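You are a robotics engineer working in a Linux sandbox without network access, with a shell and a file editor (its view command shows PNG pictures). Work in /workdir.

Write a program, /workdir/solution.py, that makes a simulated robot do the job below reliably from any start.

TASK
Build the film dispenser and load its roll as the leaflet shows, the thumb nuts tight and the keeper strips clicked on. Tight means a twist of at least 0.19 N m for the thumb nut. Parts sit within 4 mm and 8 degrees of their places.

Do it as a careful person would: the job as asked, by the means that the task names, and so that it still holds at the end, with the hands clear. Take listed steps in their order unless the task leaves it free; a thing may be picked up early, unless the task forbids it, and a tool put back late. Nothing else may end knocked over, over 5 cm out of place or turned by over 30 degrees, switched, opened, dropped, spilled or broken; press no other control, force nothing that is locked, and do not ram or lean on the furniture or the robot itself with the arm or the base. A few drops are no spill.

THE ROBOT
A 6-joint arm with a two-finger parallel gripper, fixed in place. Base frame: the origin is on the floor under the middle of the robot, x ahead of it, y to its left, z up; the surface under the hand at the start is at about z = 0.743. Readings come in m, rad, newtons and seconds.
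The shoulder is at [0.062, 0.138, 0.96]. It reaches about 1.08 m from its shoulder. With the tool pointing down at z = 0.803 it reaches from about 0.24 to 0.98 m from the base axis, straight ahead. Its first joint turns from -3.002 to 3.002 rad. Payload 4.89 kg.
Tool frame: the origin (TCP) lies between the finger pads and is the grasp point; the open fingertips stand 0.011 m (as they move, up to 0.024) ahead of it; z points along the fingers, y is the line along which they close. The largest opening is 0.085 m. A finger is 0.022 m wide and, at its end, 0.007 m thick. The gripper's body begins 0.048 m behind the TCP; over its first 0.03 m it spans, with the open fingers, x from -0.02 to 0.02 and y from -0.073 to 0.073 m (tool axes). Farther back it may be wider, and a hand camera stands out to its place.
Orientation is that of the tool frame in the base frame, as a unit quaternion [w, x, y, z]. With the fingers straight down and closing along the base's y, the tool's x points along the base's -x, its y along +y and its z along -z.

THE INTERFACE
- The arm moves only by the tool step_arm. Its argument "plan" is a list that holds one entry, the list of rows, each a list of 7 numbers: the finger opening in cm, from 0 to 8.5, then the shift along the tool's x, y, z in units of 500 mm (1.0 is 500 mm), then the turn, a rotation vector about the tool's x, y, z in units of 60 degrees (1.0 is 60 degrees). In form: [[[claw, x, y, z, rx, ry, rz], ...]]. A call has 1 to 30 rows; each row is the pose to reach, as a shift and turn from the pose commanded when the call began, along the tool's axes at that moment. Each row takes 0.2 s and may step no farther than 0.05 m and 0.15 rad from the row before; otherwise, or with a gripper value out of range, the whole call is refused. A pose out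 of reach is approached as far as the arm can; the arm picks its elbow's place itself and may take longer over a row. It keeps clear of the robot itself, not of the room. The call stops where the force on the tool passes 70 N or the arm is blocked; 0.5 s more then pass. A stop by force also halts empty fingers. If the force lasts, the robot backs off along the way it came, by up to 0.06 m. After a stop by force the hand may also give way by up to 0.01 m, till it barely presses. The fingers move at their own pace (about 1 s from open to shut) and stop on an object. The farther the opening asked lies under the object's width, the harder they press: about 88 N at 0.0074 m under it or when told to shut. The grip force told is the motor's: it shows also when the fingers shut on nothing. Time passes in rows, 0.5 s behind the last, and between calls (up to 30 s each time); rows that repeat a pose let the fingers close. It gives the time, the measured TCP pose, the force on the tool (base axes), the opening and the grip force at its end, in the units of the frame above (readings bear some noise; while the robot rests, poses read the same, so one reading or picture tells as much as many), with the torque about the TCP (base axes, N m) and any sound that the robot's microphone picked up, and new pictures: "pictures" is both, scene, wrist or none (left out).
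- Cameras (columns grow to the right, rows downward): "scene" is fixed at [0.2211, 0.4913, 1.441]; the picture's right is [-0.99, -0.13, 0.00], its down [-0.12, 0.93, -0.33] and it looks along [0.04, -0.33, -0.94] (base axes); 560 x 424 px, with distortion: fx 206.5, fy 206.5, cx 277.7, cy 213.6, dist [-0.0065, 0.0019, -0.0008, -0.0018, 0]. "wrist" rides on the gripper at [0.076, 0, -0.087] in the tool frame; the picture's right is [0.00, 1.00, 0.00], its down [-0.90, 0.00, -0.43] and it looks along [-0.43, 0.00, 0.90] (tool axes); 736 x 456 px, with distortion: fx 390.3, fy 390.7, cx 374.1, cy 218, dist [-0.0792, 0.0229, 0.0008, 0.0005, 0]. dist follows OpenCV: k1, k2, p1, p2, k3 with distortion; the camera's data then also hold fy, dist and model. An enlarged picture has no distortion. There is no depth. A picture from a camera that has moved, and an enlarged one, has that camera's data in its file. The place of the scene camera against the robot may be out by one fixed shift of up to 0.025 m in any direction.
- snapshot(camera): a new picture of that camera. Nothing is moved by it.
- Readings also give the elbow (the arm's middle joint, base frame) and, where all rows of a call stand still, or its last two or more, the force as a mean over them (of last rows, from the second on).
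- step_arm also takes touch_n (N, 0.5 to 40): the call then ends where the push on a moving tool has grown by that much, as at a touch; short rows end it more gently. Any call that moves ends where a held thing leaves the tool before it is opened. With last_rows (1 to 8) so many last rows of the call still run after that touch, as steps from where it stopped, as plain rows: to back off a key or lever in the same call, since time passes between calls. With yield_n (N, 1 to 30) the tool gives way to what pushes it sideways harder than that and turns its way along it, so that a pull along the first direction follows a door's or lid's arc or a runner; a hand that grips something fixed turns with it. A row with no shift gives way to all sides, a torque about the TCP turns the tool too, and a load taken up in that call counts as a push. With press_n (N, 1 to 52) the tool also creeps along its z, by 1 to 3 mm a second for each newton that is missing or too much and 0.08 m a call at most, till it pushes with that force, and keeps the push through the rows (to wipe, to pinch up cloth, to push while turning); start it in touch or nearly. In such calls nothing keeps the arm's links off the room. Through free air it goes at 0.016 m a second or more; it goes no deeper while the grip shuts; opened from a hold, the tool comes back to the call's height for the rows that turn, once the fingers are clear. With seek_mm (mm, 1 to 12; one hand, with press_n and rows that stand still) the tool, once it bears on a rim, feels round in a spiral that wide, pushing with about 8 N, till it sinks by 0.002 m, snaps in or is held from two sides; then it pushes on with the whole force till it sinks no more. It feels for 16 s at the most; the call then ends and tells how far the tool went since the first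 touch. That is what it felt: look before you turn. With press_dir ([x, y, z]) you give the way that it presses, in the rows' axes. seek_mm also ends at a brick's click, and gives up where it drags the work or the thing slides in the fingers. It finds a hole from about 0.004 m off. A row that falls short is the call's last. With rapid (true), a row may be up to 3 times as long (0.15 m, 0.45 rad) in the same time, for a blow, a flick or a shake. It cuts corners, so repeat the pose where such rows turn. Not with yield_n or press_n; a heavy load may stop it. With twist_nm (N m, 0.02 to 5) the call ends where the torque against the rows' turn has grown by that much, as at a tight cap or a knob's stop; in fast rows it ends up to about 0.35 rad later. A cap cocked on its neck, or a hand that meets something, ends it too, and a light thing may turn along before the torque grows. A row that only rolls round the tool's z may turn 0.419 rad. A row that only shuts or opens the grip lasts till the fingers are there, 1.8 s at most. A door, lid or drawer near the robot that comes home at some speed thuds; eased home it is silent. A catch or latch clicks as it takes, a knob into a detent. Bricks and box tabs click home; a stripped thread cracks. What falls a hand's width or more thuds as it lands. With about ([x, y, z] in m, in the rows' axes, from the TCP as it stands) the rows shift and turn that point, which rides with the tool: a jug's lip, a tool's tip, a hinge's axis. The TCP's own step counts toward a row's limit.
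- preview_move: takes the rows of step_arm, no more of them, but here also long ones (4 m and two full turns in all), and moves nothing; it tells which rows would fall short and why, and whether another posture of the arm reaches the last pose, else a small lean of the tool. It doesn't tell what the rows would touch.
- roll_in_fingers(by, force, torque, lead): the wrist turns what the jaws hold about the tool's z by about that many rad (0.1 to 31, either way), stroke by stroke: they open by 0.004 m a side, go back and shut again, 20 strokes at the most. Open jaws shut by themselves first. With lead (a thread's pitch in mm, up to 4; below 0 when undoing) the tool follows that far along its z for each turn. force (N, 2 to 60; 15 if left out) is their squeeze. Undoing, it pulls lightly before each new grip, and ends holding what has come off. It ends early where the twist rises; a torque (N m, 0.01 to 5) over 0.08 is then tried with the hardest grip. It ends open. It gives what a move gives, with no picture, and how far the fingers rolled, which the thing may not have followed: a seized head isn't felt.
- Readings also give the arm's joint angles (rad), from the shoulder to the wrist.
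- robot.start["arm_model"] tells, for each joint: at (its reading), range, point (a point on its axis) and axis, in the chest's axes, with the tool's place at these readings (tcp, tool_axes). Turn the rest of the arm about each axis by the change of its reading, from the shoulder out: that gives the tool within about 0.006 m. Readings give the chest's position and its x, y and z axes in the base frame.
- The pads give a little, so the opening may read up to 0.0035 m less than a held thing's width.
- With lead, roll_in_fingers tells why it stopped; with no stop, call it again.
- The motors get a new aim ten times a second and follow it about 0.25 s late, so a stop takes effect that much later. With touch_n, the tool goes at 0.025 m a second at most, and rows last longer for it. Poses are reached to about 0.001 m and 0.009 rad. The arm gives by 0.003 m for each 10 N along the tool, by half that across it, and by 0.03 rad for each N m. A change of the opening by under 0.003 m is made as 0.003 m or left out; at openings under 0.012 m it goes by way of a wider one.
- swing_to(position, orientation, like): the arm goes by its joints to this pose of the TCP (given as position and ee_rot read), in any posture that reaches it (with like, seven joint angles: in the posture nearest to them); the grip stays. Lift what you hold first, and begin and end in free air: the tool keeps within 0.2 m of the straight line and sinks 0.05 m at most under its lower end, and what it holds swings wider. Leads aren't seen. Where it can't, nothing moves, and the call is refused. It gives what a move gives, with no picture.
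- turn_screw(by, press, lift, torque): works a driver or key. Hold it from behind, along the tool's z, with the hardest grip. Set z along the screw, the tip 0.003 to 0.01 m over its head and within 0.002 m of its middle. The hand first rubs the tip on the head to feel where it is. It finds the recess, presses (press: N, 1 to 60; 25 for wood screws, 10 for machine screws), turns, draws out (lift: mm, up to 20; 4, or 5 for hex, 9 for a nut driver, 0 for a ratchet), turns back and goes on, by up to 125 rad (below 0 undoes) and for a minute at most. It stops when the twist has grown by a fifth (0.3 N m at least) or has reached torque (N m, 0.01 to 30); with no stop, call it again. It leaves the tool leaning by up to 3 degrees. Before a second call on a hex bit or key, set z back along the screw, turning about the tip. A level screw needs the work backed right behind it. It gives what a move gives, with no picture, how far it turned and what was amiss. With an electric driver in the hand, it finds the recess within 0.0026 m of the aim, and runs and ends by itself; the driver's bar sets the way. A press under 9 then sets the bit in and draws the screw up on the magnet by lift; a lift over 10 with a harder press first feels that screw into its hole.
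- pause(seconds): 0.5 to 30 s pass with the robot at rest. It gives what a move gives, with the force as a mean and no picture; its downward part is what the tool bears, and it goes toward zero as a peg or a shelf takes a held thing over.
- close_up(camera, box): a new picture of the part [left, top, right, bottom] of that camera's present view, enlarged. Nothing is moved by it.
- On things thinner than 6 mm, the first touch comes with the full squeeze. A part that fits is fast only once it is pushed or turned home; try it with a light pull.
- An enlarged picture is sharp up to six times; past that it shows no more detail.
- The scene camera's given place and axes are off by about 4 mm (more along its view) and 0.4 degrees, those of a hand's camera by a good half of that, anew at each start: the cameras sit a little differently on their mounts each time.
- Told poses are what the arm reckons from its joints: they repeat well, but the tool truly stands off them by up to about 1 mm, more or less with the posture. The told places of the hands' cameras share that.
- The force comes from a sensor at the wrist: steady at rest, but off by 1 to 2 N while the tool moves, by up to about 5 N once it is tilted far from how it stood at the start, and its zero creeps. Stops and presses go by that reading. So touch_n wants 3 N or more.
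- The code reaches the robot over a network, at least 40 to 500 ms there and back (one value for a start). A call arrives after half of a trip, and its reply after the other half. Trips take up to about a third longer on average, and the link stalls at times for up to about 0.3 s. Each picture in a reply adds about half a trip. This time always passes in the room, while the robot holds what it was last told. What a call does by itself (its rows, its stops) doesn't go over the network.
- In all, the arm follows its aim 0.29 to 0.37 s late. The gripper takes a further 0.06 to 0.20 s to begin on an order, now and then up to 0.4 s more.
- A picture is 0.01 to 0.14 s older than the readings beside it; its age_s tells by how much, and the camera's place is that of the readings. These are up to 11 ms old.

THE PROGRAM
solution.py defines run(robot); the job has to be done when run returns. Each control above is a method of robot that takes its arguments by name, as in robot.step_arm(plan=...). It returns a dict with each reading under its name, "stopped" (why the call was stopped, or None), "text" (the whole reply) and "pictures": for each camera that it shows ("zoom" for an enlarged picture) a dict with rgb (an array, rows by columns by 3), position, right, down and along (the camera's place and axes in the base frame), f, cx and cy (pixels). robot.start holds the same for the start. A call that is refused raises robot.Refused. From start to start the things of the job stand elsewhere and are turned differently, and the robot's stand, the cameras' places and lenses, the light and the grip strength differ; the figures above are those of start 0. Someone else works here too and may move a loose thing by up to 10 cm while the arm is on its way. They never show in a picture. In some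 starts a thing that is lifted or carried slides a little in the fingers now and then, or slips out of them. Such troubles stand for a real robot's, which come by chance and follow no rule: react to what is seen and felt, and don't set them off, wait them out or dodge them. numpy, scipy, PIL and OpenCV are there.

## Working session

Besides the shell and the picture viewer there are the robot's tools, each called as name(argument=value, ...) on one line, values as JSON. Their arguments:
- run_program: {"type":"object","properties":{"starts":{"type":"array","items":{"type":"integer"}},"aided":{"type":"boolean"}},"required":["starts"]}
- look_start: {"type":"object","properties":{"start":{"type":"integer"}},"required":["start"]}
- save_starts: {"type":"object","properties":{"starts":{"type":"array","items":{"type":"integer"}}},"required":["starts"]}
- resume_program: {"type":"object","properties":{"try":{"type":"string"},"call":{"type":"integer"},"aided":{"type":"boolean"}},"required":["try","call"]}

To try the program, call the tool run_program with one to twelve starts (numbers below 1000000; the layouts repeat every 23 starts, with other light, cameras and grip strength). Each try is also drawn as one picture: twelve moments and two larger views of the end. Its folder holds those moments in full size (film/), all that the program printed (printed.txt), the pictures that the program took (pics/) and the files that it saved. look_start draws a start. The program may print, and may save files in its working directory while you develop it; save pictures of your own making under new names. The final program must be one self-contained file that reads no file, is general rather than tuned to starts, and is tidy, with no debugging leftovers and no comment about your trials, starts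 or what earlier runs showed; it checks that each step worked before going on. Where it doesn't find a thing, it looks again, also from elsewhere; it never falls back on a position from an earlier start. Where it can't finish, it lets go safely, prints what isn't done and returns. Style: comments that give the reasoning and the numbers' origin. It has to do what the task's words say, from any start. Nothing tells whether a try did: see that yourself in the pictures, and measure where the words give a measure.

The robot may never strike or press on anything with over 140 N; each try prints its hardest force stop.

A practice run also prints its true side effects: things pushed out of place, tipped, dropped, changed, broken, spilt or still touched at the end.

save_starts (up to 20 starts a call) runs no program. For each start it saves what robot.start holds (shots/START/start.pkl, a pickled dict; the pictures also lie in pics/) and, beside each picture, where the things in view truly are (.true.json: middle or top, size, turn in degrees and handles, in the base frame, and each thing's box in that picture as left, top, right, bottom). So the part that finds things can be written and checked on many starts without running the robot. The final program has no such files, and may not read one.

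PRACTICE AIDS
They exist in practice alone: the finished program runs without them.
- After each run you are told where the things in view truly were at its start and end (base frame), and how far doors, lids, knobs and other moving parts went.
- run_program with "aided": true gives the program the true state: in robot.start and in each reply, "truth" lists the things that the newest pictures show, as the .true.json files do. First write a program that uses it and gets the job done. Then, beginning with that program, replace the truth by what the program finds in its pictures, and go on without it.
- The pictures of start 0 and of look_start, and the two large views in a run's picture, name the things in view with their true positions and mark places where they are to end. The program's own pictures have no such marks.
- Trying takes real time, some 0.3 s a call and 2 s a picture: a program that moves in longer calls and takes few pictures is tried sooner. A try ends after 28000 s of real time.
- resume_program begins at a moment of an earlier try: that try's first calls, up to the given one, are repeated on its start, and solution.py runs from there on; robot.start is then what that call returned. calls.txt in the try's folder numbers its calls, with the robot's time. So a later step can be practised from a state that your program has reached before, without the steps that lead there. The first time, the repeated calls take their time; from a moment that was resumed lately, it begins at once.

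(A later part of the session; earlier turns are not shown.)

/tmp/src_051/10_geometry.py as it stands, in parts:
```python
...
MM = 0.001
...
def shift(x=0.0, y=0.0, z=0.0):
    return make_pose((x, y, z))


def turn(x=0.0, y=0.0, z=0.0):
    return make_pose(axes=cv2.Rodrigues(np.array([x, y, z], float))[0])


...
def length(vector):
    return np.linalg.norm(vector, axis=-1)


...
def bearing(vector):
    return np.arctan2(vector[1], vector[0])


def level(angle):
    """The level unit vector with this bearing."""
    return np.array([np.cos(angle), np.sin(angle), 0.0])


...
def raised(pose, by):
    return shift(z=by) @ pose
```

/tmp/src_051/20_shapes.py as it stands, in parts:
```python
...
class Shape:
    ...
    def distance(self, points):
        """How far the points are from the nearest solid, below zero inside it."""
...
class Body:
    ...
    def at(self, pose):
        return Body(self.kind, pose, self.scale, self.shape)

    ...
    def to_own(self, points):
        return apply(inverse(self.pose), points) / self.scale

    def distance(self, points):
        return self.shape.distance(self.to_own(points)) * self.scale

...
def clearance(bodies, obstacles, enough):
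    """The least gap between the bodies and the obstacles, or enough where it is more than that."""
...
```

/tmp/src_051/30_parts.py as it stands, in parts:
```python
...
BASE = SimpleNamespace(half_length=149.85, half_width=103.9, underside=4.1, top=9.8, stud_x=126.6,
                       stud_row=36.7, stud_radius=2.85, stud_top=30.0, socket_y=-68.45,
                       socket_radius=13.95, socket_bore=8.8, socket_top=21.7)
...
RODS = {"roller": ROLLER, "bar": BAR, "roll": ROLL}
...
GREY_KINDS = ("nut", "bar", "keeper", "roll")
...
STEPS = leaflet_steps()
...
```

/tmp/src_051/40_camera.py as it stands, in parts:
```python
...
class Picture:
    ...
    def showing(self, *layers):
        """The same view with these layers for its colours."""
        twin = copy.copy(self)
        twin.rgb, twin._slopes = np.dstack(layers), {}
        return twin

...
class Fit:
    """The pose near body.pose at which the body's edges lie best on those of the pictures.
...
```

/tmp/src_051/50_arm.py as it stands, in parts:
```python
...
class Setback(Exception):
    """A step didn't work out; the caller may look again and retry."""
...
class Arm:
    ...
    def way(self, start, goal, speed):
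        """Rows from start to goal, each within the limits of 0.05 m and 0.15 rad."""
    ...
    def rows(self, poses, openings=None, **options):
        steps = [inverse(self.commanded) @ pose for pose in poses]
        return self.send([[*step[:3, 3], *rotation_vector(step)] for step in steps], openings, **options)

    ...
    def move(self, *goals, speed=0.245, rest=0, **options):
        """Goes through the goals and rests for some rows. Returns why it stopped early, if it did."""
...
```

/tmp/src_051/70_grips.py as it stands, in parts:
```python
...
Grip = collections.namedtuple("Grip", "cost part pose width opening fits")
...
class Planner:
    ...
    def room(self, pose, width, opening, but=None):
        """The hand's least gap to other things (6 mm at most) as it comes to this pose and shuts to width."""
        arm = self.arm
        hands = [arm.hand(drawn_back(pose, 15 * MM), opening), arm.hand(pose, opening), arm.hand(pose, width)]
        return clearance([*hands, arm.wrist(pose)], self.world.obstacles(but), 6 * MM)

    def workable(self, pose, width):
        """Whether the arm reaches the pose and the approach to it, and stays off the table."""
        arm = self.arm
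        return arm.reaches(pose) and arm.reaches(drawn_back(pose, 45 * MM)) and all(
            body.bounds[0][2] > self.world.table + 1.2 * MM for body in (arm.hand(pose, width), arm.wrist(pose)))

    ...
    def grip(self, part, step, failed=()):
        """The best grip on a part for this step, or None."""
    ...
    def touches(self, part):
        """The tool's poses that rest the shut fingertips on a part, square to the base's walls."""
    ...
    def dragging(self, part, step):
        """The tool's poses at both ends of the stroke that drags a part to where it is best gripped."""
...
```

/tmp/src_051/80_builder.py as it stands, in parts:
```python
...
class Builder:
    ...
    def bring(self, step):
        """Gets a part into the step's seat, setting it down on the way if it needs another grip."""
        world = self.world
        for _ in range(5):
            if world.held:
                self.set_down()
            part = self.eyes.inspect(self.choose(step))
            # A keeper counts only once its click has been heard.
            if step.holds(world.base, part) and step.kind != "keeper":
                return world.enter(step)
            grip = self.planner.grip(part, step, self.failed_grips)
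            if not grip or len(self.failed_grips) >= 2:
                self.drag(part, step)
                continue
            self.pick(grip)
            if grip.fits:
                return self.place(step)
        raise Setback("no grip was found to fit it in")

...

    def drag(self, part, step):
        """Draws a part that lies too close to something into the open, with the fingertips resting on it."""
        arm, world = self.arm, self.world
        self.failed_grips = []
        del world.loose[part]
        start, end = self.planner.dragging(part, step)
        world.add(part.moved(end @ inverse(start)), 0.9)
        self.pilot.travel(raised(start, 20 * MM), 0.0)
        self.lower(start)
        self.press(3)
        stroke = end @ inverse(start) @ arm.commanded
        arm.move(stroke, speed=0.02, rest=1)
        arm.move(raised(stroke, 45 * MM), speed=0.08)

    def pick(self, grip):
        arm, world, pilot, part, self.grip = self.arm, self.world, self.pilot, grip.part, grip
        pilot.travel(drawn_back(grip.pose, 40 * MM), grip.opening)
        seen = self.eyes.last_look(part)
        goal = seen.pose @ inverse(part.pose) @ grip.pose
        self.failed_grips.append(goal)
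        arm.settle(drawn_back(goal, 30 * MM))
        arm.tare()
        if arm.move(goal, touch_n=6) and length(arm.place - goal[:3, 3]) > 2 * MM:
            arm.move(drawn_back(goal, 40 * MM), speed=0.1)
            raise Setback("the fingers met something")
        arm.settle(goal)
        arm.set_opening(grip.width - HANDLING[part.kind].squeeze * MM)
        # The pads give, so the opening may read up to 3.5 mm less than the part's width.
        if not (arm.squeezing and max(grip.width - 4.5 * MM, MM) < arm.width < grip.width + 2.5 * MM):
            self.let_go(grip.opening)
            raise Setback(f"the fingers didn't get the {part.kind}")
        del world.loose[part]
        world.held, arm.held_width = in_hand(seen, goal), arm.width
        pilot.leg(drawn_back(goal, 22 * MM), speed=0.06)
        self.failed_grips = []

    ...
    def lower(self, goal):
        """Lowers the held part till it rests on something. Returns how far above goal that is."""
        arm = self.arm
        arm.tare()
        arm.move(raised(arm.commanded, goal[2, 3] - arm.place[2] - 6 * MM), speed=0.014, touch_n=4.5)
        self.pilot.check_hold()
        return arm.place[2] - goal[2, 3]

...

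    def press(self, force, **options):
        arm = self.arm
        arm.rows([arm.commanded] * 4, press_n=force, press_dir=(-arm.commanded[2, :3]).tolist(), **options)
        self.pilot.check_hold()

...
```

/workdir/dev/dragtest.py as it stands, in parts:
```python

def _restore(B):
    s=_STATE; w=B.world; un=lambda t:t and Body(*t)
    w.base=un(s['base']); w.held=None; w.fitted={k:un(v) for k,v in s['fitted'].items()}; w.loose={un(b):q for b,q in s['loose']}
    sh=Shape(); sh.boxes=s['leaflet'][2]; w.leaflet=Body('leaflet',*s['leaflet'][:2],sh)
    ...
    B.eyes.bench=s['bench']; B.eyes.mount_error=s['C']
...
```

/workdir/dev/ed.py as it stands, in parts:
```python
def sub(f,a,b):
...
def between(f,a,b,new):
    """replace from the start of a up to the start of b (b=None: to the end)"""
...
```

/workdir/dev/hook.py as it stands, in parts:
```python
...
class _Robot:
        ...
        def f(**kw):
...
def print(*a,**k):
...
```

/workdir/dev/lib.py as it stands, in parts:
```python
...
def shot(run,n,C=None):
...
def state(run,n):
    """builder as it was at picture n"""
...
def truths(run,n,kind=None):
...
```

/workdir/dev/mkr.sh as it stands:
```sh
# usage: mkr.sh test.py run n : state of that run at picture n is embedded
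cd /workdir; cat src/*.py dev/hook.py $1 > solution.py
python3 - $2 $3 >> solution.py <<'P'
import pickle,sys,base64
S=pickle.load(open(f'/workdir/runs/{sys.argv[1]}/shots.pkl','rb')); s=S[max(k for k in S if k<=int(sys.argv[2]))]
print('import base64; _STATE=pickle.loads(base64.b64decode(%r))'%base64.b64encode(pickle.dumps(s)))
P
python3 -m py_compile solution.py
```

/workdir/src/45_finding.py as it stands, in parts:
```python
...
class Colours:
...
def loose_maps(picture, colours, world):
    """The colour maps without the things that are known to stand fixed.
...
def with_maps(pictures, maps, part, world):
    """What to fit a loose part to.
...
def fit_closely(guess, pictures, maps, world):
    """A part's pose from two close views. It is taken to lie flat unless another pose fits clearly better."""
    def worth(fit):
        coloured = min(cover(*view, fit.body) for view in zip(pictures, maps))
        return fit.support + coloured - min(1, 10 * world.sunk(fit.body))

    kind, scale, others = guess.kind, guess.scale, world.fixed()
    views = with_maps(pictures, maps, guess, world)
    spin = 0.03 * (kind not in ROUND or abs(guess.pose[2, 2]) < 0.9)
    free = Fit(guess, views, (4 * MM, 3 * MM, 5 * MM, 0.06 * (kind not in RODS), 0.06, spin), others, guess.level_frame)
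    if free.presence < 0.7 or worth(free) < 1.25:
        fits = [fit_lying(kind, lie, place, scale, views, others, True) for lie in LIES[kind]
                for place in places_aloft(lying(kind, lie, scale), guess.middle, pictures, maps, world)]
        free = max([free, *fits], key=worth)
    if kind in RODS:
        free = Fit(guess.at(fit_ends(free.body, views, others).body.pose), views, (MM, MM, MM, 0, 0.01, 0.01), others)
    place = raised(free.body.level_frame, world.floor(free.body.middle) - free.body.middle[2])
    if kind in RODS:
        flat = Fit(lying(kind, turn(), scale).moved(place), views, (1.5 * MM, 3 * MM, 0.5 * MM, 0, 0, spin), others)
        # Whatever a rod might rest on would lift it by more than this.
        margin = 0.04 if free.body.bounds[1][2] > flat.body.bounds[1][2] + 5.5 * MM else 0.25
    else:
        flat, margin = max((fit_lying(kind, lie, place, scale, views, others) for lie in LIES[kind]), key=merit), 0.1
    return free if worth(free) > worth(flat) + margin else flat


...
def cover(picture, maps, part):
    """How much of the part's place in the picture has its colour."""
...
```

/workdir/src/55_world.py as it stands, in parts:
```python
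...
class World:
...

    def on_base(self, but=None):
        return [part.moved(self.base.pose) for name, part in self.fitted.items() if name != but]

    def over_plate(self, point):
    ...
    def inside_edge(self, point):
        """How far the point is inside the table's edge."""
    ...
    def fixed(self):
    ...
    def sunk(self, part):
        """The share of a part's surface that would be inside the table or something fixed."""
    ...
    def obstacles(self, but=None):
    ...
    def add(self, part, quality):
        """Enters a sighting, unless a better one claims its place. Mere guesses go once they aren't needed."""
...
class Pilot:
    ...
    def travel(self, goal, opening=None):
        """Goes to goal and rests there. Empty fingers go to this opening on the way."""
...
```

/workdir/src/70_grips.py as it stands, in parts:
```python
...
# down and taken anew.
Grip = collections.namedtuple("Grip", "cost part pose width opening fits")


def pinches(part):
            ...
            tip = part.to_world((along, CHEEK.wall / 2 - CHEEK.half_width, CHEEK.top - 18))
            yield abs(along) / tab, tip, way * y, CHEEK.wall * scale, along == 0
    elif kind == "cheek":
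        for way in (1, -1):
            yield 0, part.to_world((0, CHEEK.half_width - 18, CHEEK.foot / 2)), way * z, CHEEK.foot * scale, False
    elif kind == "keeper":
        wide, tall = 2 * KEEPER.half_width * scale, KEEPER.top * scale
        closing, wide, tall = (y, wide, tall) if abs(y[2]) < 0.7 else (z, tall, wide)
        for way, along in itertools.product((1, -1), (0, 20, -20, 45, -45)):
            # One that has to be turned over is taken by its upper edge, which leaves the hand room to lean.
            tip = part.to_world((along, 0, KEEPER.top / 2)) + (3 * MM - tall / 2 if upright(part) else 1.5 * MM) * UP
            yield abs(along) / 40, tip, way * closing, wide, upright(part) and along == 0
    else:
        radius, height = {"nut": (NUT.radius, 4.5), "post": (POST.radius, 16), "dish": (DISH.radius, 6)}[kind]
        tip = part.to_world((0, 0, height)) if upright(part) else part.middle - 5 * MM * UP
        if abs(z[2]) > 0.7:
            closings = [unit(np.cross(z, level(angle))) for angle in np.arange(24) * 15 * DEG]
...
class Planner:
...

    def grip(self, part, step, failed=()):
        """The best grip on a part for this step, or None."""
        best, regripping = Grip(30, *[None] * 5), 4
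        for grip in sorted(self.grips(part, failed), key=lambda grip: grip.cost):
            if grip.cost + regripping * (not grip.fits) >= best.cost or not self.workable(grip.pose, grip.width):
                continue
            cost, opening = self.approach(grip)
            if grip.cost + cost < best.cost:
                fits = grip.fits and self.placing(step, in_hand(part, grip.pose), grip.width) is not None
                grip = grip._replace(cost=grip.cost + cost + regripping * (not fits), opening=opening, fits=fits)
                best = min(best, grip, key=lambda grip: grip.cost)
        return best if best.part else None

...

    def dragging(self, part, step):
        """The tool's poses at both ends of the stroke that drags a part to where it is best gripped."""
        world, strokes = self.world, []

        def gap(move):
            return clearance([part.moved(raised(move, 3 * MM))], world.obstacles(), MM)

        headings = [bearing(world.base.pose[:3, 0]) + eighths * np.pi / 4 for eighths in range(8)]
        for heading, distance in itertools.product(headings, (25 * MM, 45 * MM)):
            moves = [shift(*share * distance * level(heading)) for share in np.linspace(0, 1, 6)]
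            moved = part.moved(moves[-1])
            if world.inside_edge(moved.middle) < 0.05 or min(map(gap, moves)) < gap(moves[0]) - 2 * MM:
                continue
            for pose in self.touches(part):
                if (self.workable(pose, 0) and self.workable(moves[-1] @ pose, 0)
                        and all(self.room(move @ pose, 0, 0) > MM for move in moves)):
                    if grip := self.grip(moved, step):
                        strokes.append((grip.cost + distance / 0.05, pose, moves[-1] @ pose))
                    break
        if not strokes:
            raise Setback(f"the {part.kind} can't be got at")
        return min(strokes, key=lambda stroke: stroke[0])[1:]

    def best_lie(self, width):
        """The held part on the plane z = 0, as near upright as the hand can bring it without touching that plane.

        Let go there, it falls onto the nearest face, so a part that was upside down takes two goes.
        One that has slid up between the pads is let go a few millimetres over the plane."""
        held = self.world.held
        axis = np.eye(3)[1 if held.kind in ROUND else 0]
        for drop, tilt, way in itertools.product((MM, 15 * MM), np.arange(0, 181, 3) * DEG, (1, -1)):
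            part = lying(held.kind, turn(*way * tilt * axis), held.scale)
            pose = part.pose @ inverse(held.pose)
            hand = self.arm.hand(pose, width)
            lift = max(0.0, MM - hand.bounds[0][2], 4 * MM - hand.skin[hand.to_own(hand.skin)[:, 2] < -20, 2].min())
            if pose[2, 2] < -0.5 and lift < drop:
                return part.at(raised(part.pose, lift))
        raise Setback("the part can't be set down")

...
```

```bash
cd /workdir; python3 - <<'E'
exec(open('dev/ed.py').read())
between(45,'def with_maps','def fit_ends','''def with_maps(pictures, maps, part, world):
    """What to fit a loose part to.

    A shiny rod's flank may be as dark as the table, while its gloss and its shadow have strong edges.
    So its colour map is used too: as a fourth colour and, unless it is grey on the grey plate, by itself."""
    if part.kind not in RODS:
        return pictures
    layers = [100 * 4 ** m[part.kind] for m in maps]
    views = [picture.showing(picture.rgb, layer) for picture, layer in zip(pictures, layers)]
    if part.kind in GREY_KINDS and world.over_plate(part.middle):
        return views
    return views + [picture.showing(layer, layer) for picture, layer in zip(pictures, layers)]


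''')
E
export OMP_NUM_THREADS=1; python3 dev/t20.py bar > dev/t20_c.txt; cat dev/t20_c.txt; R=runs/051_start367; python3 dev/mont.py 2 1 f $R/o0614.jpg $R/o0616.jpg $R/o0685.jpg $R/o0729.jpg
```

```text
036_start242 700 702 bar    ok   0.83/0.85 err [0. 0. 0.] at [  58. -137.    6.] 
036_start242 714 716 bar    ok   0.84/0.86 err [0. 0. 1.] at [  59. -137.    7.] 
036_start244 595 598 bar    ok   0.69/0.81 err [-0.  2.  4.] at [31. 41. 46.] BAD
036_start244 627 629 bar    ok   0.86/0.88 err [-0.  0.  0.] at [183. -42.   7.] 
036_start260 730 733 bar    LOST 0.81/0.91 err [-33. 411.  11.] at [ 0. 49. 16.] 
036_start260 831 833 bar    ok   0.60/0.75 err [-0.  2.  0.] at [ 94. -33.  16.] 
036_start260 881 883 bar    ok   0.51/0.71 err [-2. -1.  0.] at [ 95. -35.  16.] 
036_start260 941 943 bar    ok   0.49/0.69 err [-6.  9.  1.] at [ 84. -32.  17.] BAD
042_start244 509 511 bar    ok   0.87/0.87 err [-1.  0. -0.] at [183. -43.   6.] 
051_start360 648 650 bar    ok   0.88/0.89 err [-0. -1.  0.] at [206.  50.   6.] 
051_start360 683 685 bar    ok   0.87/0.88 err [-0. -0.  0.] at [194.  51.   6.] 
051_start361 613 615 bar    ok   0.67/0.87 err [-1. -0.  1.] at [107. -60.  16.] 
051_start361 621 623 bar    ok   0.66/0.85 err [-1. -0.  1.] at [107. -60.  16.] 
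051_start361 707 710 bar    ok   0.70/0.86 err [-0. -0.  1.] at [107. -60.  17.] 
051_start361 718 721 bar    LOST 0.80/0.84 err [  7. 177.   0.] at [-2. 75. 16.] 
051_start361 729 732 bar    ok   0.69/0.84 err [-3.  3.  1.] at [103. -60.  16.] BAD
051_start365 546 548 bar    ok   0.68/0.74 err [ -0.  -5. -25.] at [  3. -16.  16.] BAD
051_start366 592 594 bar    ok   0.70/0.79 err [-0.  1. -0.] at [159. -94.  16.] 
051_start367 614 616 bar    ok   0.53/0.83 err [-8. 11.  8.] at [ 7. 35. 47.] BAD
051_start367 625 627 bar    ok   0.71/0.83 err [-8.  8.  1.] at [ 9. 34. 41.] BAD
051_start367 636 638 bar    ok   0.56/0.75 err [-1.  6.  4.] at [14. 38. 44.] BAD
051_start367 647 649 bar    ok   0.67/0.85 err [-13.  22.   3.] at [ 9. 37. 44.] BAD
051_start367 685 687 bar    LOST 0.87/0.94 err [ -9.  38. -26.] at [ 3. 51. 16.] 
051_start367 729 731 bar    ok   0.80/0.89 err [-4. 11. -3.] at [13. 38. 37.] BAD
051_start367 820 822 bar    ok   0.65/0.83 err [0. 1. 0.] at [ -5. -45.  17.] 
051_start367 865 867 bar    ok   0.61/0.81 err [-8.  7. -0.] at [-13. -49.  16.] BAD
```

View /workdir/pics/m.png

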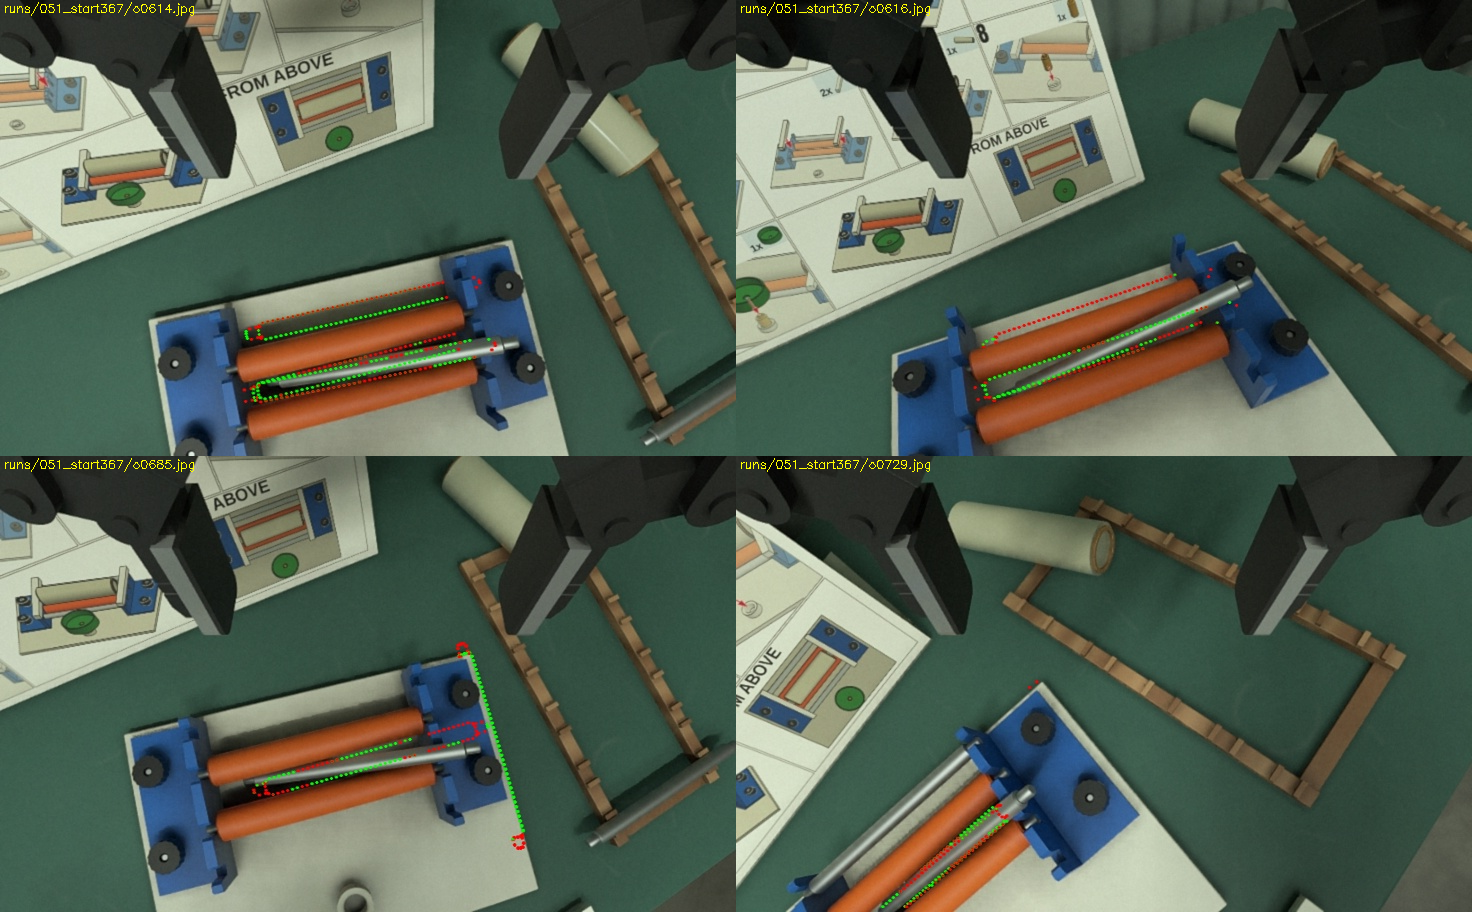

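```bash
cd /workdir; python3 - <<'E'
exec(open('dev/ed.py').read())
sub(45,'''        return views
''','''        return views + pictures
''')
E
export OMP_NUM_THREADS=1; python3 dev/t20.py bar > dev/t20_d.txt; cut -c1-100 dev/t20_d.txt | grep -v " 6.\] $\| 7.\] $"; grep -n "546 \|548 \|PRINT front bar" runs/051_start365/log.txt | cut -c1-170; R=runs/051_start365; python3 dev/mont.py 2 1 f $R/o0546.jpg $R/o0548.jpg runs/036_start249/o0077.jpg runs/036_start250/o0155.jpg
```

```text
036_start244 595 598 bar    ok   0.66/0.80 err [-1.  2.  4.] at [31. 41. 46.] BAD
036_start260 730 733 bar    LOST 0.68/0.93 err [-43. 402.  12.] at [ 1. 35. 17.] 
036_start260 831 833 bar    ok   0.66/0.78 err [-0.  1.  0.] at [ 94. -32.  16.] 
036_start260 881 883 bar    ok   0.60/0.74 err [-0.  1.  0.] at [ 94. -33.  16.] 
036_start260 941 943 bar    ok   0.62/0.77 err [-1.  1.  1.] at [ 94. -33.  17.] 
051_start361 613 615 bar    ok   0.69/0.83 err [-1. -0.  0.] at [107. -60.  16.] 
051_start361 621 623 bar    ok   0.68/0.80 err [-1.  0.  0.] at [107. -60.  16.] 
051_start361 707 710 bar    LOST 0.85/0.89 err [-14. 156.  -0.] at [-3. 45. 15.] 
051_start361 718 721 bar    LOST 0.87/0.92 err [  8. 176.  -0.] at [-0. 74. 16.] 
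051_start361 729 732 bar    ok   0.74/0.83 err [-8.  9.  1.] at [ 95. -59.  16.] BAD
051_start365 546 548 bar    ok   0.68/0.78 err [ 1. -2.  9.] at [  2. -12.  48.] BAD
051_start366 592 594 bar    ok   0.55/0.78 err [1. 2. 0.] at [159. -92.  17.] 
051_start367 614 616 bar    ok   0.67/0.76 err [ 5. -4.  9.] at [26. 37. 48.] BAD
051_start367 625 627 bar    ok   0.71/0.86 err [-8. 14. -6.] at [ 4. 37. 35.] BAD
051_start367 636 638 bar    LOST 0.70/0.83 err [-14.  24.  -8.] at [-8. 37. 33.] 
051_start367 647 649 bar    ok   0.57/0.76 err [-6. 11.  5.] at [22. 38. 46.] BAD
051_start367 685 687 bar    ok   0.67/0.68 err [  59. -112.  -37.] at [158.  23.   6.] BAD
051_start367 729 731 bar    ok   0.78/0.88 err [-4. 11. -3.] at [13. 38. 38.] BAD
051_start367 820 822 bar    ok   0.73/0.83 err [ 0.  1. -0.] at [ -4. -45.  16.] 
051_start367 865 867 bar    ok   0.72/0.82 err [ 1.  1. -0.] at [ -4. -45.  16.] 
342:[535 1136s] PRINT front bar: the bar slipped out of the fingers
344:[548 1170s]   fit fit_closely bar 0.61/0.64 n 360 [-1.1  0.2 -4.1  0.   4.7  0.6] err [ -4.1  -0.1 -25. ] tilt 23 pic [546, 546]
345:[548 1170s]   ends bar 0.36/0.49 108 9.2 err [ 3.  -7.1  3.7] tilt 23
346:[548 1170s]   fit fit_closely bar 0.65/0.74 n 434 [ 0.1 -0.1 -0.2  0.  -2.9  1.5] err [ 3.  -7.   3.5] tilt 23 pic [546, 546]
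347:[548 1170s]   fit fit_closely bar 0.60/0.65 n 376 [ 3.5  1.4 -0.3  0.   0.  -3.1] err [ -0.3  -5.2 -24.8] tilt 23 pic [546, 546]
348:[548 1170s]  grip bar [642.  308.  792.5] r 0.66 cost 4.9 fits 0 lean 14 roll 1.2 open+18 t 22.6
370:[593 1272s] PRINT front bar: done
```

View /workdir/pics/m.png

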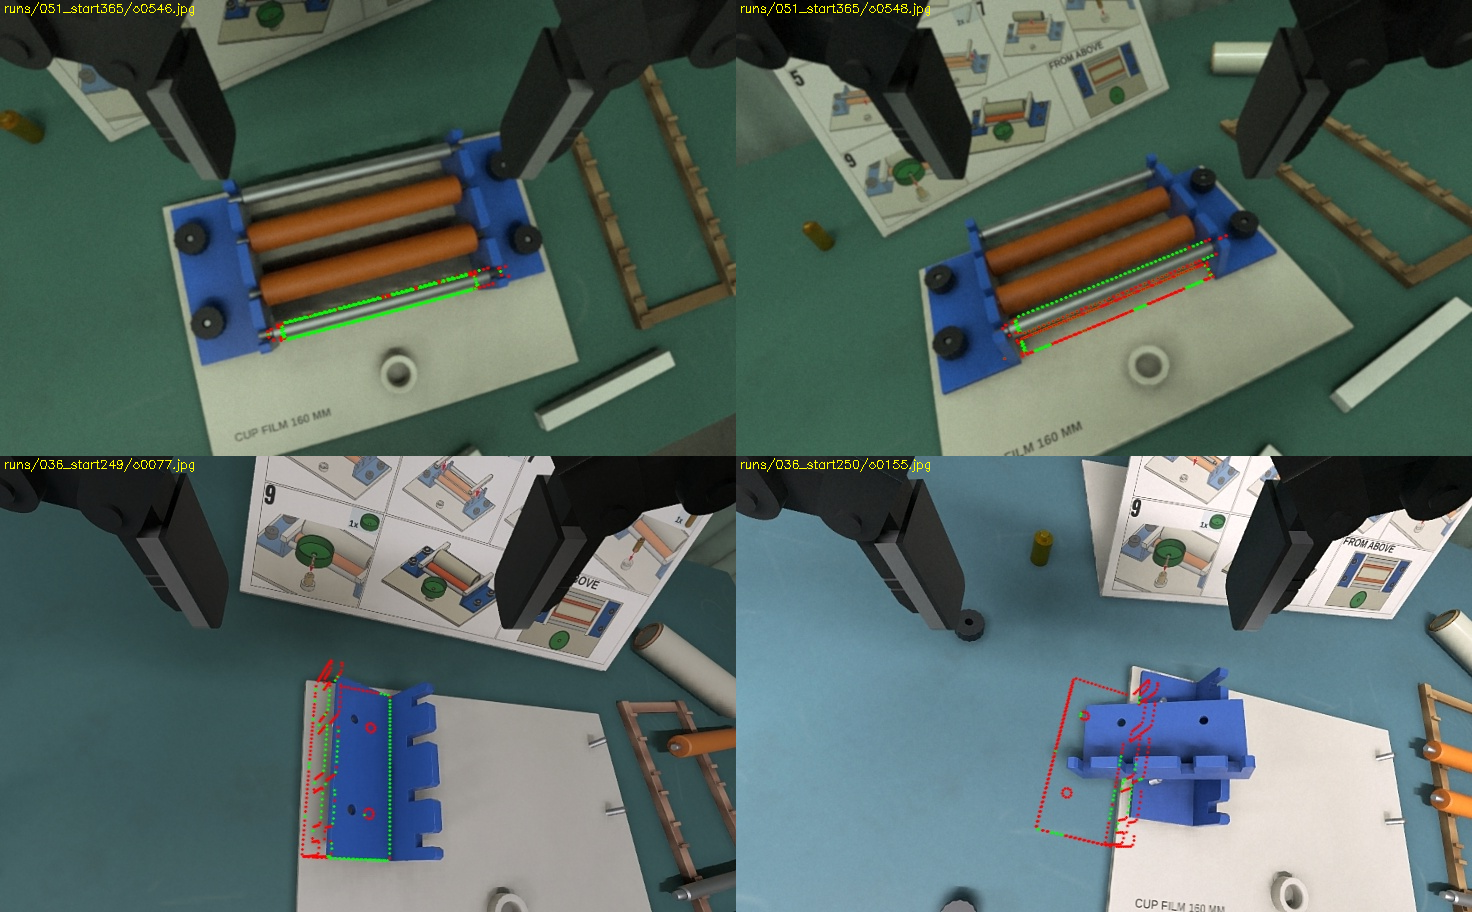

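```bash
cd /workdir; python3 - <<'E'
exec(open('dev/ed.py').read())
sub(45,'''        free = max([free, *fits], key=worth)
''','''        free = max([free, *fits], key=worth)
    for seat in world.open_seats(kind):
        # A part that fell just over its seat has dropped into it, or hangs askew on it.
        if length((seat.middle - guess.middle)[:2]) < 0.03:
            askew = seat.at(raised(seat.pose, 8 * MM))
            fits = [Fit(seat, views, (MM, MM, MM, 0, 0, 0), others), free,
                    Fit(askew, views, (3 * MM, 3 * MM, 4 * MM, 0.25 * (kind not in RODS), 0.08, spin), others)]
            free = max(fits, key=lambda fit: worth(fit) + 0.1 * (fit is fits[0]))
''')
sub(55,'''    def on_base(self''','''    def open_seats(self, kind):
        return [step.seat(self.base) for step in STEPS if step.kind == kind and step.name not in self.fitted]

    def on_base(self''')
sub(45,'''    So its colour map is used too: as a fourth colour and, unless it is grey on the grey plate, by itself."""''','''    So its colour map is used too: as a fourth colour and, unless the rod is grey on the grey plate, by itself."""''')
E
export OMP_NUM_THREADS=1; python3 dev/t20.py > dev/t20_e.txt; diff dev/t20_b.txt dev/t20_e.txt | grep '^>' | grep -v " bar "; grep "365 546\|BAD" dev/t20_e.txt
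```

```text
> 036_start242 785 787 keeper ok   0.89/0.90 err [ 1.  0. -0.] at [-86.  37.  56.] 
> 036_start242 885 887 keeper ok   0.93/0.93 err [ 1.  0. -0.] at [86. 36. 56.] 
> 036_start244 514 517 roller ok   0.94/0.95 err [ 1.  0. -0.] at [ 1. 57. 34.] 
> 036_start260 485 487 nut    ok   0.87/0.90 err [-0.  1. -1.] at [126.   5.  27.] 
> 047_start358 760 762 roll   LOST 0.27/0.33 err [-87. 305.  17.] at [ -63. -102.   38.] 
> 051_start360 893 895 dish   ok   0.91/0.97 err [ 0.  0. -0.] at [  0. -69.  51.] 
> 051_start361 272 274 nut    ok   0.91/0.92 err [-0.  0. -1.] at [-127.    5.   27.] 
> 051_start361 891 894 roll   ok   0.88/0.95 err [-0.  0.  0.] at [ 2. 41. 69.] 
> 051_start364 767 769 roll   ok   0.96/0.98 err [-1.  0.  0.] at [-1. 37. 60.] 
> 051_start364 778 780 roll   ok   0.96/0.98 err [-1.  0.  0.] at [-1. 37. 60.] 
> 051_start365 427 429 roller ok   0.94/0.96 err [-0. -0.  0.] at [-1. 57. 34.] 
> 051_start366 690 692 keeper ok   0.93/0.95 err [-0.  0.  1.] at [-86.  37.  56.] 
036_start243 650 652 keeper ok   0.76/0.78 err [10. -6.  0.] at [-103.   39.   21.] BAD
036_start244 595 598 bar    ok   0.66/0.80 err [-1.  2.  4.] at [31. 41. 46.] BAD
036_start249 85 87 cheek  ok   0.58/0.63 err [ -1.   0. -17.] at [-99.  32.  38.] BAD
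051_start361 729 732 bar    ok   0.74/0.83 err [-8.  9.  1.] at [ 95. -59.  16.] BAD
051_start362 290 292 nut    ok   0.82/0.90 err [ 0. -0. -6.] at [13. 58. 14.] BAD
051_start365 546 548 bar    ok   0.63/0.79 err [-0.  0.  1.] at [ -1. -12.  40.] 
051_start367 614 616 bar    ok   0.67/0.76 err [ 5. -4.  9.] at [26. 37. 48.] BAD
051_start367 625 627 bar    ok   0.71/0.86 err [-8. 14. -6.] at [ 4. 37. 35.] BAD
051_start367 647 649 bar    ok   0.57/0.76 err [-6. 11.  5.] at [22. 38. 46.] BAD
051_start367 685 687 bar    ok   0.67/0.68 err [  59. -112.  -37.] at [158.  23.   6.] BAD
051_start367 729 731 bar    ok   0.78/0.88 err [-4. 11. -3.] at [13. 38. 38.] BAD
```

```bash
cd /workdir; cat > /tmp/a.py <<'E'
exec(open('/workdir/dev/lib.py').read())
run='036_start249'; B=state(run,85); w=B.world; pics=[shot(run,85),shot(run,87)]
maps=[loose_maps(p,B.eyes.colours,w) for p in pics]
print(truths(run,87,'cheek'))
seat=w.open_seats('cheek')[0]
for up in (8,16):
  for tilt in (0,0.25,0.45,-0.25):
    b=seat.at(raised(seat.pose,up*MM)@turn(x=tilt)); f=Fit(b,pics,(3*MM,3*MM,4*MM,0.15,0.08,0.03),w.fixed())
    print(up,tilt,'%.2f/%.2f'%(f.support,f.presence),f.change*1000,'sunk %.3f'%w.sunk(f.body),[cover(*v,f.body) for v in zip(pics,maps)])
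print([(b.middle-seat.middle) for b in w.loose if b.kind=='cheek'])
E
python3 /tmp/a.py
```

```text
[{'name': 'side cheek', 'centre': [0.621, 0.427, 0.782], 'size': [0.069, 0.142, 0.049], 'yaw': 127.0, 'tilt': 25, 'foot_top_z': [0.745, 0.819]}, {'name': 'side cheek', 'centre': [0.313, 0.577, 0.758], 'size': [0.069, 0.142, 0.049], 'yaw': -67.0, 'tilt': 0, 'foot_top_z': [0.734, 0.783]}]
8 0 0.37/0.50 [ -3.941   2.03    7.193 220.379 -70.205 -31.99 ] sunk 0.000 [np.float64(0.8317828005663639), np.float64(0.8643013167041353)]
8 0.25 0.85/0.91 [ -4.621  -3.182   8.291 195.059 -16.847 -38.786] sunk 0.000 [np.float64(0.9842799900016324), np.float64(0.9833251298592494)]
8 0.45 0.85/0.90 [ -4.613  -1.407   8.811  -1.221 -20.236 -36.907] sunk 0.000 [np.float64(0.986928356778366), np.float64(0.9825095735881155)]
8 -0.25 0.43/0.57 [ -4.403  -1.866   8.698 308.064 -25.06  -47.573] sunk 0.000 [np.float64(0.8290632978584827), np.float64(0.868453561294899)]
16 0 0.43/0.57 [ -4.466  -0.748   2.142 210.465 -33.231 -39.564] sunk 0.000 [np.float64(0.8708141878016223), np.float64(0.8894698947739493)]
16 0.25 0.86/0.90 [ -4.638  -5.107   0.766 196.68  -16.053 -38.989] sunk 0.000 [np.float64(0.985756872890238), np.float64(0.9818528493925934)]
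16 0.45 0.86/0.90 [ -4.633  -4.811   1.739   0.51  -19.596 -37.024] sunk 0.000 [np.float64(0.9864570265626704), np.float64(0.9821248217680608)]
16 -0.25 0.41/0.52 [ -4.282   0.22    3.772 279.416 -53.403 -32.283] sunk 0.000 [np.float64(0.8166270537456983), np.float64(0.8445484028967574)]
[array([-0.301,  0.135, -0.012]), array([-0.001, -0.002,  0.   ])]
```

```bash
cd /workdir; python3 - <<'E'
exec(open('dev/ed.py').read())
between(45,'''    for seat in world.open_seats(kind):''','''    if kind in RODS:
        free = Fit(guess''','''    for seat in world.open_seats(kind):
        # A part that fell just over its seat has dropped into it, or hangs askew on it.
        if length((seat.middle - guess.middle)[:2]) < 0.03:
            seated = Fit(seat, views, (MM, MM, MM, 0, 0, 0), others)
            askew = [Fit(seat.at(raised(seat.pose, 10 * MM) @ turn(x=tilt)), views,
                         (3 * MM, 3 * MM, 4 * MM, 0.15 * (kind not in RODS), 0.08, spin), others)
                     for tilt in (0, 0.3, -0.3)]
            free = max([free, seated, *askew], key=lambda fit: worth(fit) + 0.1 * (fit is seated))
''')
between(55,'''    def sunk(self''','''    def obstacles''','''    def sunk(self, part):
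        """The share of a part's surface that would be inside the table or something fixed, or under the plate."""
        x, y, z = self.base.to_own(part.skin).T
        under = (np.abs(x) < BASE.half_length - 2) & (np.abs(y) < BASE.half_width - 2) & (z < BASE.top - 3)
        inside = np.min([body.distance(part.skin) for body in self.fixed()], 0) < -2 * MM
        return ((z < -4) | under | inside).mean()

''')
E
export OMP_NUM_THREADS=1; python3 dev/t20.py > dev/t20_f.txt; diff dev/t20_e.txt dev/t20_f.txt | grep '^>'; grep -c BAD dev/t20_f.txt; awk '/INJECT bar/{f=1} f' runs/051_start360/log.txt | grep "PRINT\|touch_n\|grip bar" | cut -c1-130 | head -24
```

```text
> 036_start249 77 79 cheek  ok   0.87/0.91 err [-1.  0. -0.] at [-99.  32.  31.] 
> 036_start249 85 87 cheek  ok   0.85/0.91 err [-1.  0. -0.] at [-99.  32.  31.] 
> 036_start250 155 157 cheek  LOST 0.27/0.35 err [ 16.   3. -38.] at [-132.   47.   29.] 
> 036_start260 941 943 bar    ok   0.62/0.76 err [-1.  2.  1.] at [ 94. -33.  17.] 
> 051_start361 729 732 bar    LOST 0.95/0.96 err [  8. 174.   8.] at [ 1. 73. 24.] 
> 051_start361 891 894 roll   ok   0.90/0.95 err [-0.  0.  0.] at [ 2. 41. 69.] 
> 051_start362 290 292 nut    ok   0.85/0.95 err [ 0. -0. -1.] at [13. 58. 18.] 
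> 051_start367 820 822 bar    ok   0.73/0.82 err [ 0.  1. -0.] at [ -5. -45.  16.] 
> 051_start367 865 867 bar    ok   0.71/0.82 err [ 0.  1. -0.] at [ -5. -45.  16.] 
7
[565 1165s] PRINT front bar: the bar slipped out of the fingers
[568 1168s]  grip bar [773.6 291.3 744.2] r 0.77 cost 5.6 fits 1 lean 12 roll 2.7 open+18 t 1.5
[573 1177s]  grip bar [774.  292.2 745.8] r 0.77 cost 9.3 fits 1 lean 0 roll -0.5 open+18 t 5.9
[578 1194s]    step_arm {'touch_n': 6} [756.5 275.1 777.2] F [-1.6 -0.4  1.7] Mz 0.02 w 0.0312 0.1 ['stopped in row 1: the force o
[579 1196s] PRINT front bar: the fingers met something
[579 1196s]  grip bar [774.  292.2 745.8] r 0.77 cost 9.6 fits 1 lean 0 roll 2.6 open+18 t 5.5
[584 1208s]  grip bar [773.9 292.  745.6] r 0.77 cost 9.6 fits 1 lean 0 roll 2.6 open+18 t 4.8
[593 1231s]    step_arm {'touch_n': 6} [810.3 325.  773.2] F [-1.2  0.   1.9] Mz 0.02 w 0.0312 0.0 ['stopped in row 1: the force o
[594 1232s] PRINT front bar: the fingers met something
[594 1232s]  grip bar [773.9 292.  745.6] r 0.77 cost 10.1 fits 1 lean 0 roll 2.6 open+18 t 5.2
[600 1246s]  grip bar [774.1 292.  745.8] r 0.77 cost 10.1 fits 1 lean 0 roll 2.6 open+18 t 5.5
[600 1246s]  grip bar [791.6 309.9 745.8] r 0.79 cost 9.5 fits 1 lean 0 roll -0.5 open+18 t 5.3
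[600 1246s]  grip bar [805.6 324.1 745.8] r 0.81 cost 9.6 fits 1 lean 0 roll -0.5 open+18 t 4.8
[600 1246s]  grip bar [773.9 317.  745.8] r 0.78 cost 1.4 fits 1 lean 0 roll -0.5 open+6 t 0.9
[600 1246s]  grip bar [773.7 337.  745.8] r 0.79 cost 0.1 fits 1 lean 0 roll -0.5 open+18 t 0.2
[600 1246s]  grip bar [756.3 309.6 745.8] r 0.76 cost 0.1 fits 1 lean 0 roll -0.5 open+18 t 0.2
[600 1246s]  grip bar [742.  323.6 745.8] r 0.75 cost 3.7 fits 1 lean 0 roll 2.7 open+6 t 1.5
[600 1246s]  grip bar [749.1 291.8 745.8] r 0.75 cost 2.7 fits 1 lean 0 roll 2.6 open+6 t 1.1
[600 1246s]  grip bar [729.1 291.6 745.8] r 0.73 cost 0.1 fits 1 lean 0 roll -0.5 open+18 t 0.2
[603 1279s]    step_arm {'touch_n': 4.5} [769.3 297.2 776.2] F [-1.3  0.   1.6] Mz 0.05 w 0.0 71.7 ['stopped in row 10: the force 
[606 1284s]  grip bar [756.3 309.6 745.8] r 0.76 cost 0.1 fits 1 lean 0 roll -0.5 open+18 t 0.2
[611 1291s]  grip bar [769.  297.4 745.9] r 0.77 cost 9.3 fits 1 lean 0 roll -0.5 open+18 t 5.7
[617 1310s]    step_arm {'touch_n': 6} [750.9 280.6 777.6] F [-1.4 -0.5  1.5] Mz 0.04 w 0.0308 0.2 ['stopped in row 1: the force o
[618 1311s] PRINT front bar: the fingers met something
```

```bash
cd /workdir; grep -n "def move" -A22 src/50_arm.py; python3 - <<'E'
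exec(open('dev/ed.py').read())
sub(70,'''Grip = collections.namedtuple("Grip", "cost part pose width opening fits")''','''Grip = collections.namedtuple("Grip", "cost part pose width opening fits")
HOPELESS = 30  # the cost of a grip that overlaps other things by 25 mm''')
sub(70,'''    def grip(self, part, step, failed=()):
        """The best grip on a part for this step, or None."""
        best, regripping = Grip(30, *[None] * 5), 4''','''    def grip(self, part, step, failed=(), most=HOPELESS):
        """The best grip on a part for this step, or None if none costs less than most."""
        best, regripping = Grip(most, *[None] * 5), 4''')
sub(70,'(0, 20, -20, 45, -45)','(0, 20, -20, 45, -45, 58, -58)')
between(70,'    def dragging','    def best_lie','''    def dragging(self, part, step, cost):
        """The tool's poses at both ends of the stroke that drags a part to where it is best gripped.

        None if no grip there would be clearly cheaper than this cost."""
        world, best = self.world, None

        def gap(move):
            return clearance([part.moved(raised(move, 3 * MM))], world.obstacles(part), MM)

        headings = [bearing(world.base.pose[:3, 0]) + eighths * np.pi / 4 for eighths in range(8)]
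        for distance, heading in itertools.product((25 * MM, 50 * MM), headings):
            moves = [shift(*share * distance * level(heading)) for share in np.linspace(0, 1, 6)]
            moved = part.moved(moves[-1])
            if world.inside_edge(moved.middle) < 0.05 or min(map(gap, moves)) < gap(moves[0]) - 2 * MM:
                continue
            for pose in self.touches(part):
                if (self.workable(pose, 0) and self.workable(moves[-1] @ pose, 0)
                        and all(self.room(move @ pose, 0, 0, part) > MM for move in moves)):
                    if grip := self.grip(moved, step, most=cost - 2):
                        cost, best = grip.cost, (pose, moves[-1] @ pose)
                    break
        return best

''')
E
```

```text
138:    def move(self, *goals, speed=0.245, rest=0, **options):
139-        """Goes through the goals and rests for some rows. Returns why it stopped early, if it did."""
140-        poses = [self.commanded]
141-        for goal in goals:
142-            poses += self.way(poses[-1], goal, speed)
143-        poses = poses[1:] + poses[-1:] * rest
144-        while poses:
145-            # A call has 30 rows, and a rotation vector flips over at half a turn.
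146-            count = sum(1 for _ in itertools.takewhile(
147-                lambda pose: length(rotation_vector(inverse(self.commanded) @ pose)) < 2.4, poses[:30]))
148-            stopped = self.rows(poses[:count], **options)
149-            if stopped:
150-                return stopped
151-            poses = poses[count:]
152-        return None
153-
154-    def settle(self, goal):
155-        """Goes to goal as exactly as the dead band allows."""
156-        self.move(goal, speed=0.05, rest=1)
157-        for _ in range(3):
158-            error = goal[:3, 3] - self.place
159-            if length(error[:2]) < 0.45 * MM:
160-                break
```

```bash
cd /workdir; python3 - <<'E'
exec(open('dev/ed.py').read())
sub(70,'world.obstacles(part), MM)','world.obstacles(), MM)')
sub(70,'self.room(move @ pose, 0, 0, part)','self.room(move @ pose, 0, 0)')
sub(70,'most=cost - 2','most=cost - 3')
sub(80,'''            if not grip or len(self.failed_grips) >= 2:
                self.drag(part, step)
                continue
''','''            if (self.failed_grips or not grip) and self.drag(part, step, grip.cost if grip else HOPELESS):
                continue
            if not grip:
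                raise Setback(f"the {part.kind} can't be got at")
''')
between(80,'    def drag(','    def pick(','''    def drag(self, part, step, cost):
        """Draws a cramped part into the open under the fingertips, if that makes for a cheaper grip. Returns whether."""
        arm, world = self.arm, self.world
        del world.loose[part]
        start, motion = self.planner.dragging(part, step, cost)
        world.add(part if start is None else part.moved(motion), 0.9)
        if start is None:
            return False
        self.pilot.travel(raised(start, 20 * MM), 0.0)
        self.lower(start)
        self.press(DRAG, arm.way(arm.commanded, motion @ arm.commanded, 0.015))
        arm.move(raised(arm.commanded, 45 * MM), speed=0.08)
        return True

''')
sub(70,'''        """The tool's poses at both ends of the stroke that drags a part to where it is best gripped.

        None if no grip there would be clearly cheaper than this cost."""
        world, best = self.world, None''','''        """The tool's first pose and its motion in the stroke that drags a part to where it is best gripped.

        Both are None if no grip there would be clearly cheaper than this cost."""
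        world, best = self.world, (None, None)''')
sub(70,'(pose, moves[-1] @ pose)\n','(pose, moves[-1])\n')
sub(80,'''    def press(self, force, **options):
        arm = self.arm
        arm.rows([arm.commanded] * 4, press_n=force, press_dir=(-arm.commanded[2, :3]).tolist(), **options)
''','''    def press(self, force, way=(), **options):
        """Presses straight down, and goes this way while pressing."""
        arm = self.arm
        arm.rows([arm.commanded] * 4 + list(way), press_n=force, press_dir=(-arm.commanded[2, :3]).tolist(), **options)
''')
E
sed -i 's/self.press(DRAG,/self.press(8,/' src/80_builder.py
sh dev/mkr.sh dev/dragtest.py 051_start362 591
```

```text
(no output)
```

resume_program(try="051_start362", call=587, aided=true)

```text
start 362: the program ran to its end; ended at 1834 s after 214 calls; force stops 0; side effects: none; picture: runs/052_start362/film.png
truly, at the start (base frame, m): dispenser base middle [0.648, 0.358, 0.757], turned -38.0 degrees; side cheek middle [0.519, 0.567, 0.765], turned -31.0 degrees; side cheek middle [0.417, 0.665, 0.765], turned 48.0 degrees; cradle roller middle [0.885, 0.151, 0.763], turned -39.0 degrees; guide bar middle [0.763, 0.06, 0.748], turned -58.0 degrees; cradle roller middle [0.92, 0.194, 0.763], turned -39.0 degrees; guide bar middle [0.853, 0.11, 0.757], turned -39.0 degrees; narrow film roll middle [0.991, 0.373, 0.764], turned 141.0 degrees; dish post middle [0.296, 0.542, 0.761], turned -59.0 degrees; cup dish middle [0.384, 0.444, 0.753], turned -41.0 degrees; thumb nut middle [0.66, 0.552, 0.75], turned -150.0 degrees; thumb nut middle [0.353, 0.586, 0.75], turned 47.0 degrees; thumb nut middle [0.259, 0.675, 0.75], turned 57.0 degrees; thumb nut middle [0.541, 0.693, 0.75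], turned -100.0 degrees; keeper strip middle [0.47, 0.315, 0.748], turned 50.0 degrees; keeper strip middle [0.462, 0.268, 0.748], turned 47.0 degrees
truly, at the end (base frame, m): dispenser base middle [0.647, 0.358, 0.757], turned -38.0 degrees; side cheek middle [0.576, 0.466, 0.776], turned 142.0 degrees; side cheek middle [0.768, 0.313, 0.776], turned -39.0 degrees; cradle roller middle [0.685, 0.407, 0.779], turned -38.0 degrees; guide bar middle [0.639, 0.348, 0.785], turned 142.0 degrees; cradle roller middle [0.659, 0.373, 0.779], turned -38.0 degrees; guide bar middle [0.706, 0.432, 0.785], turned -38.0 degrees; narrow film roll middle [0.991, 0.373, 0.764], turned 141.0 degrees; dish post middle [0.296, 0.542, 0.761], turned -59.0 degrees; cup dish middle [0.384, 0.444, 0.753], turned -41.0 degrees; thumb nut middle [0.542, 0.448, 0.767], turned -114.0 degrees; thumb nut middle [0.759, 0.276, 0.767], turned 58.0 degrees; thumb nut middle [0.585, 0.502, 0.767], turned 48.0 degrees; thumb nut middle [0.802, 0.331, 0.767], turned 131.0 degrees; keeper strip middle [0.47, 0.315, 0.748], turned 50.0 degrees; keeper strip middle [0.589, 0.458, 0.765], turned -38.0 degrees
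left keeper: the fingers met something
left keeper: the fingers met something
left keeper: the fingers met something
left keeper: the fingers met something
left keeper: the fingers met something
left keeper: the fingers met something
left keeper: the fingers met something
left keeper: the fingers met something
left keeper: the fingers met something
left keeper: the fingers met something
left keeper: giving up
calls 214 clock 1833.6 wall 1535 cpu 230
```

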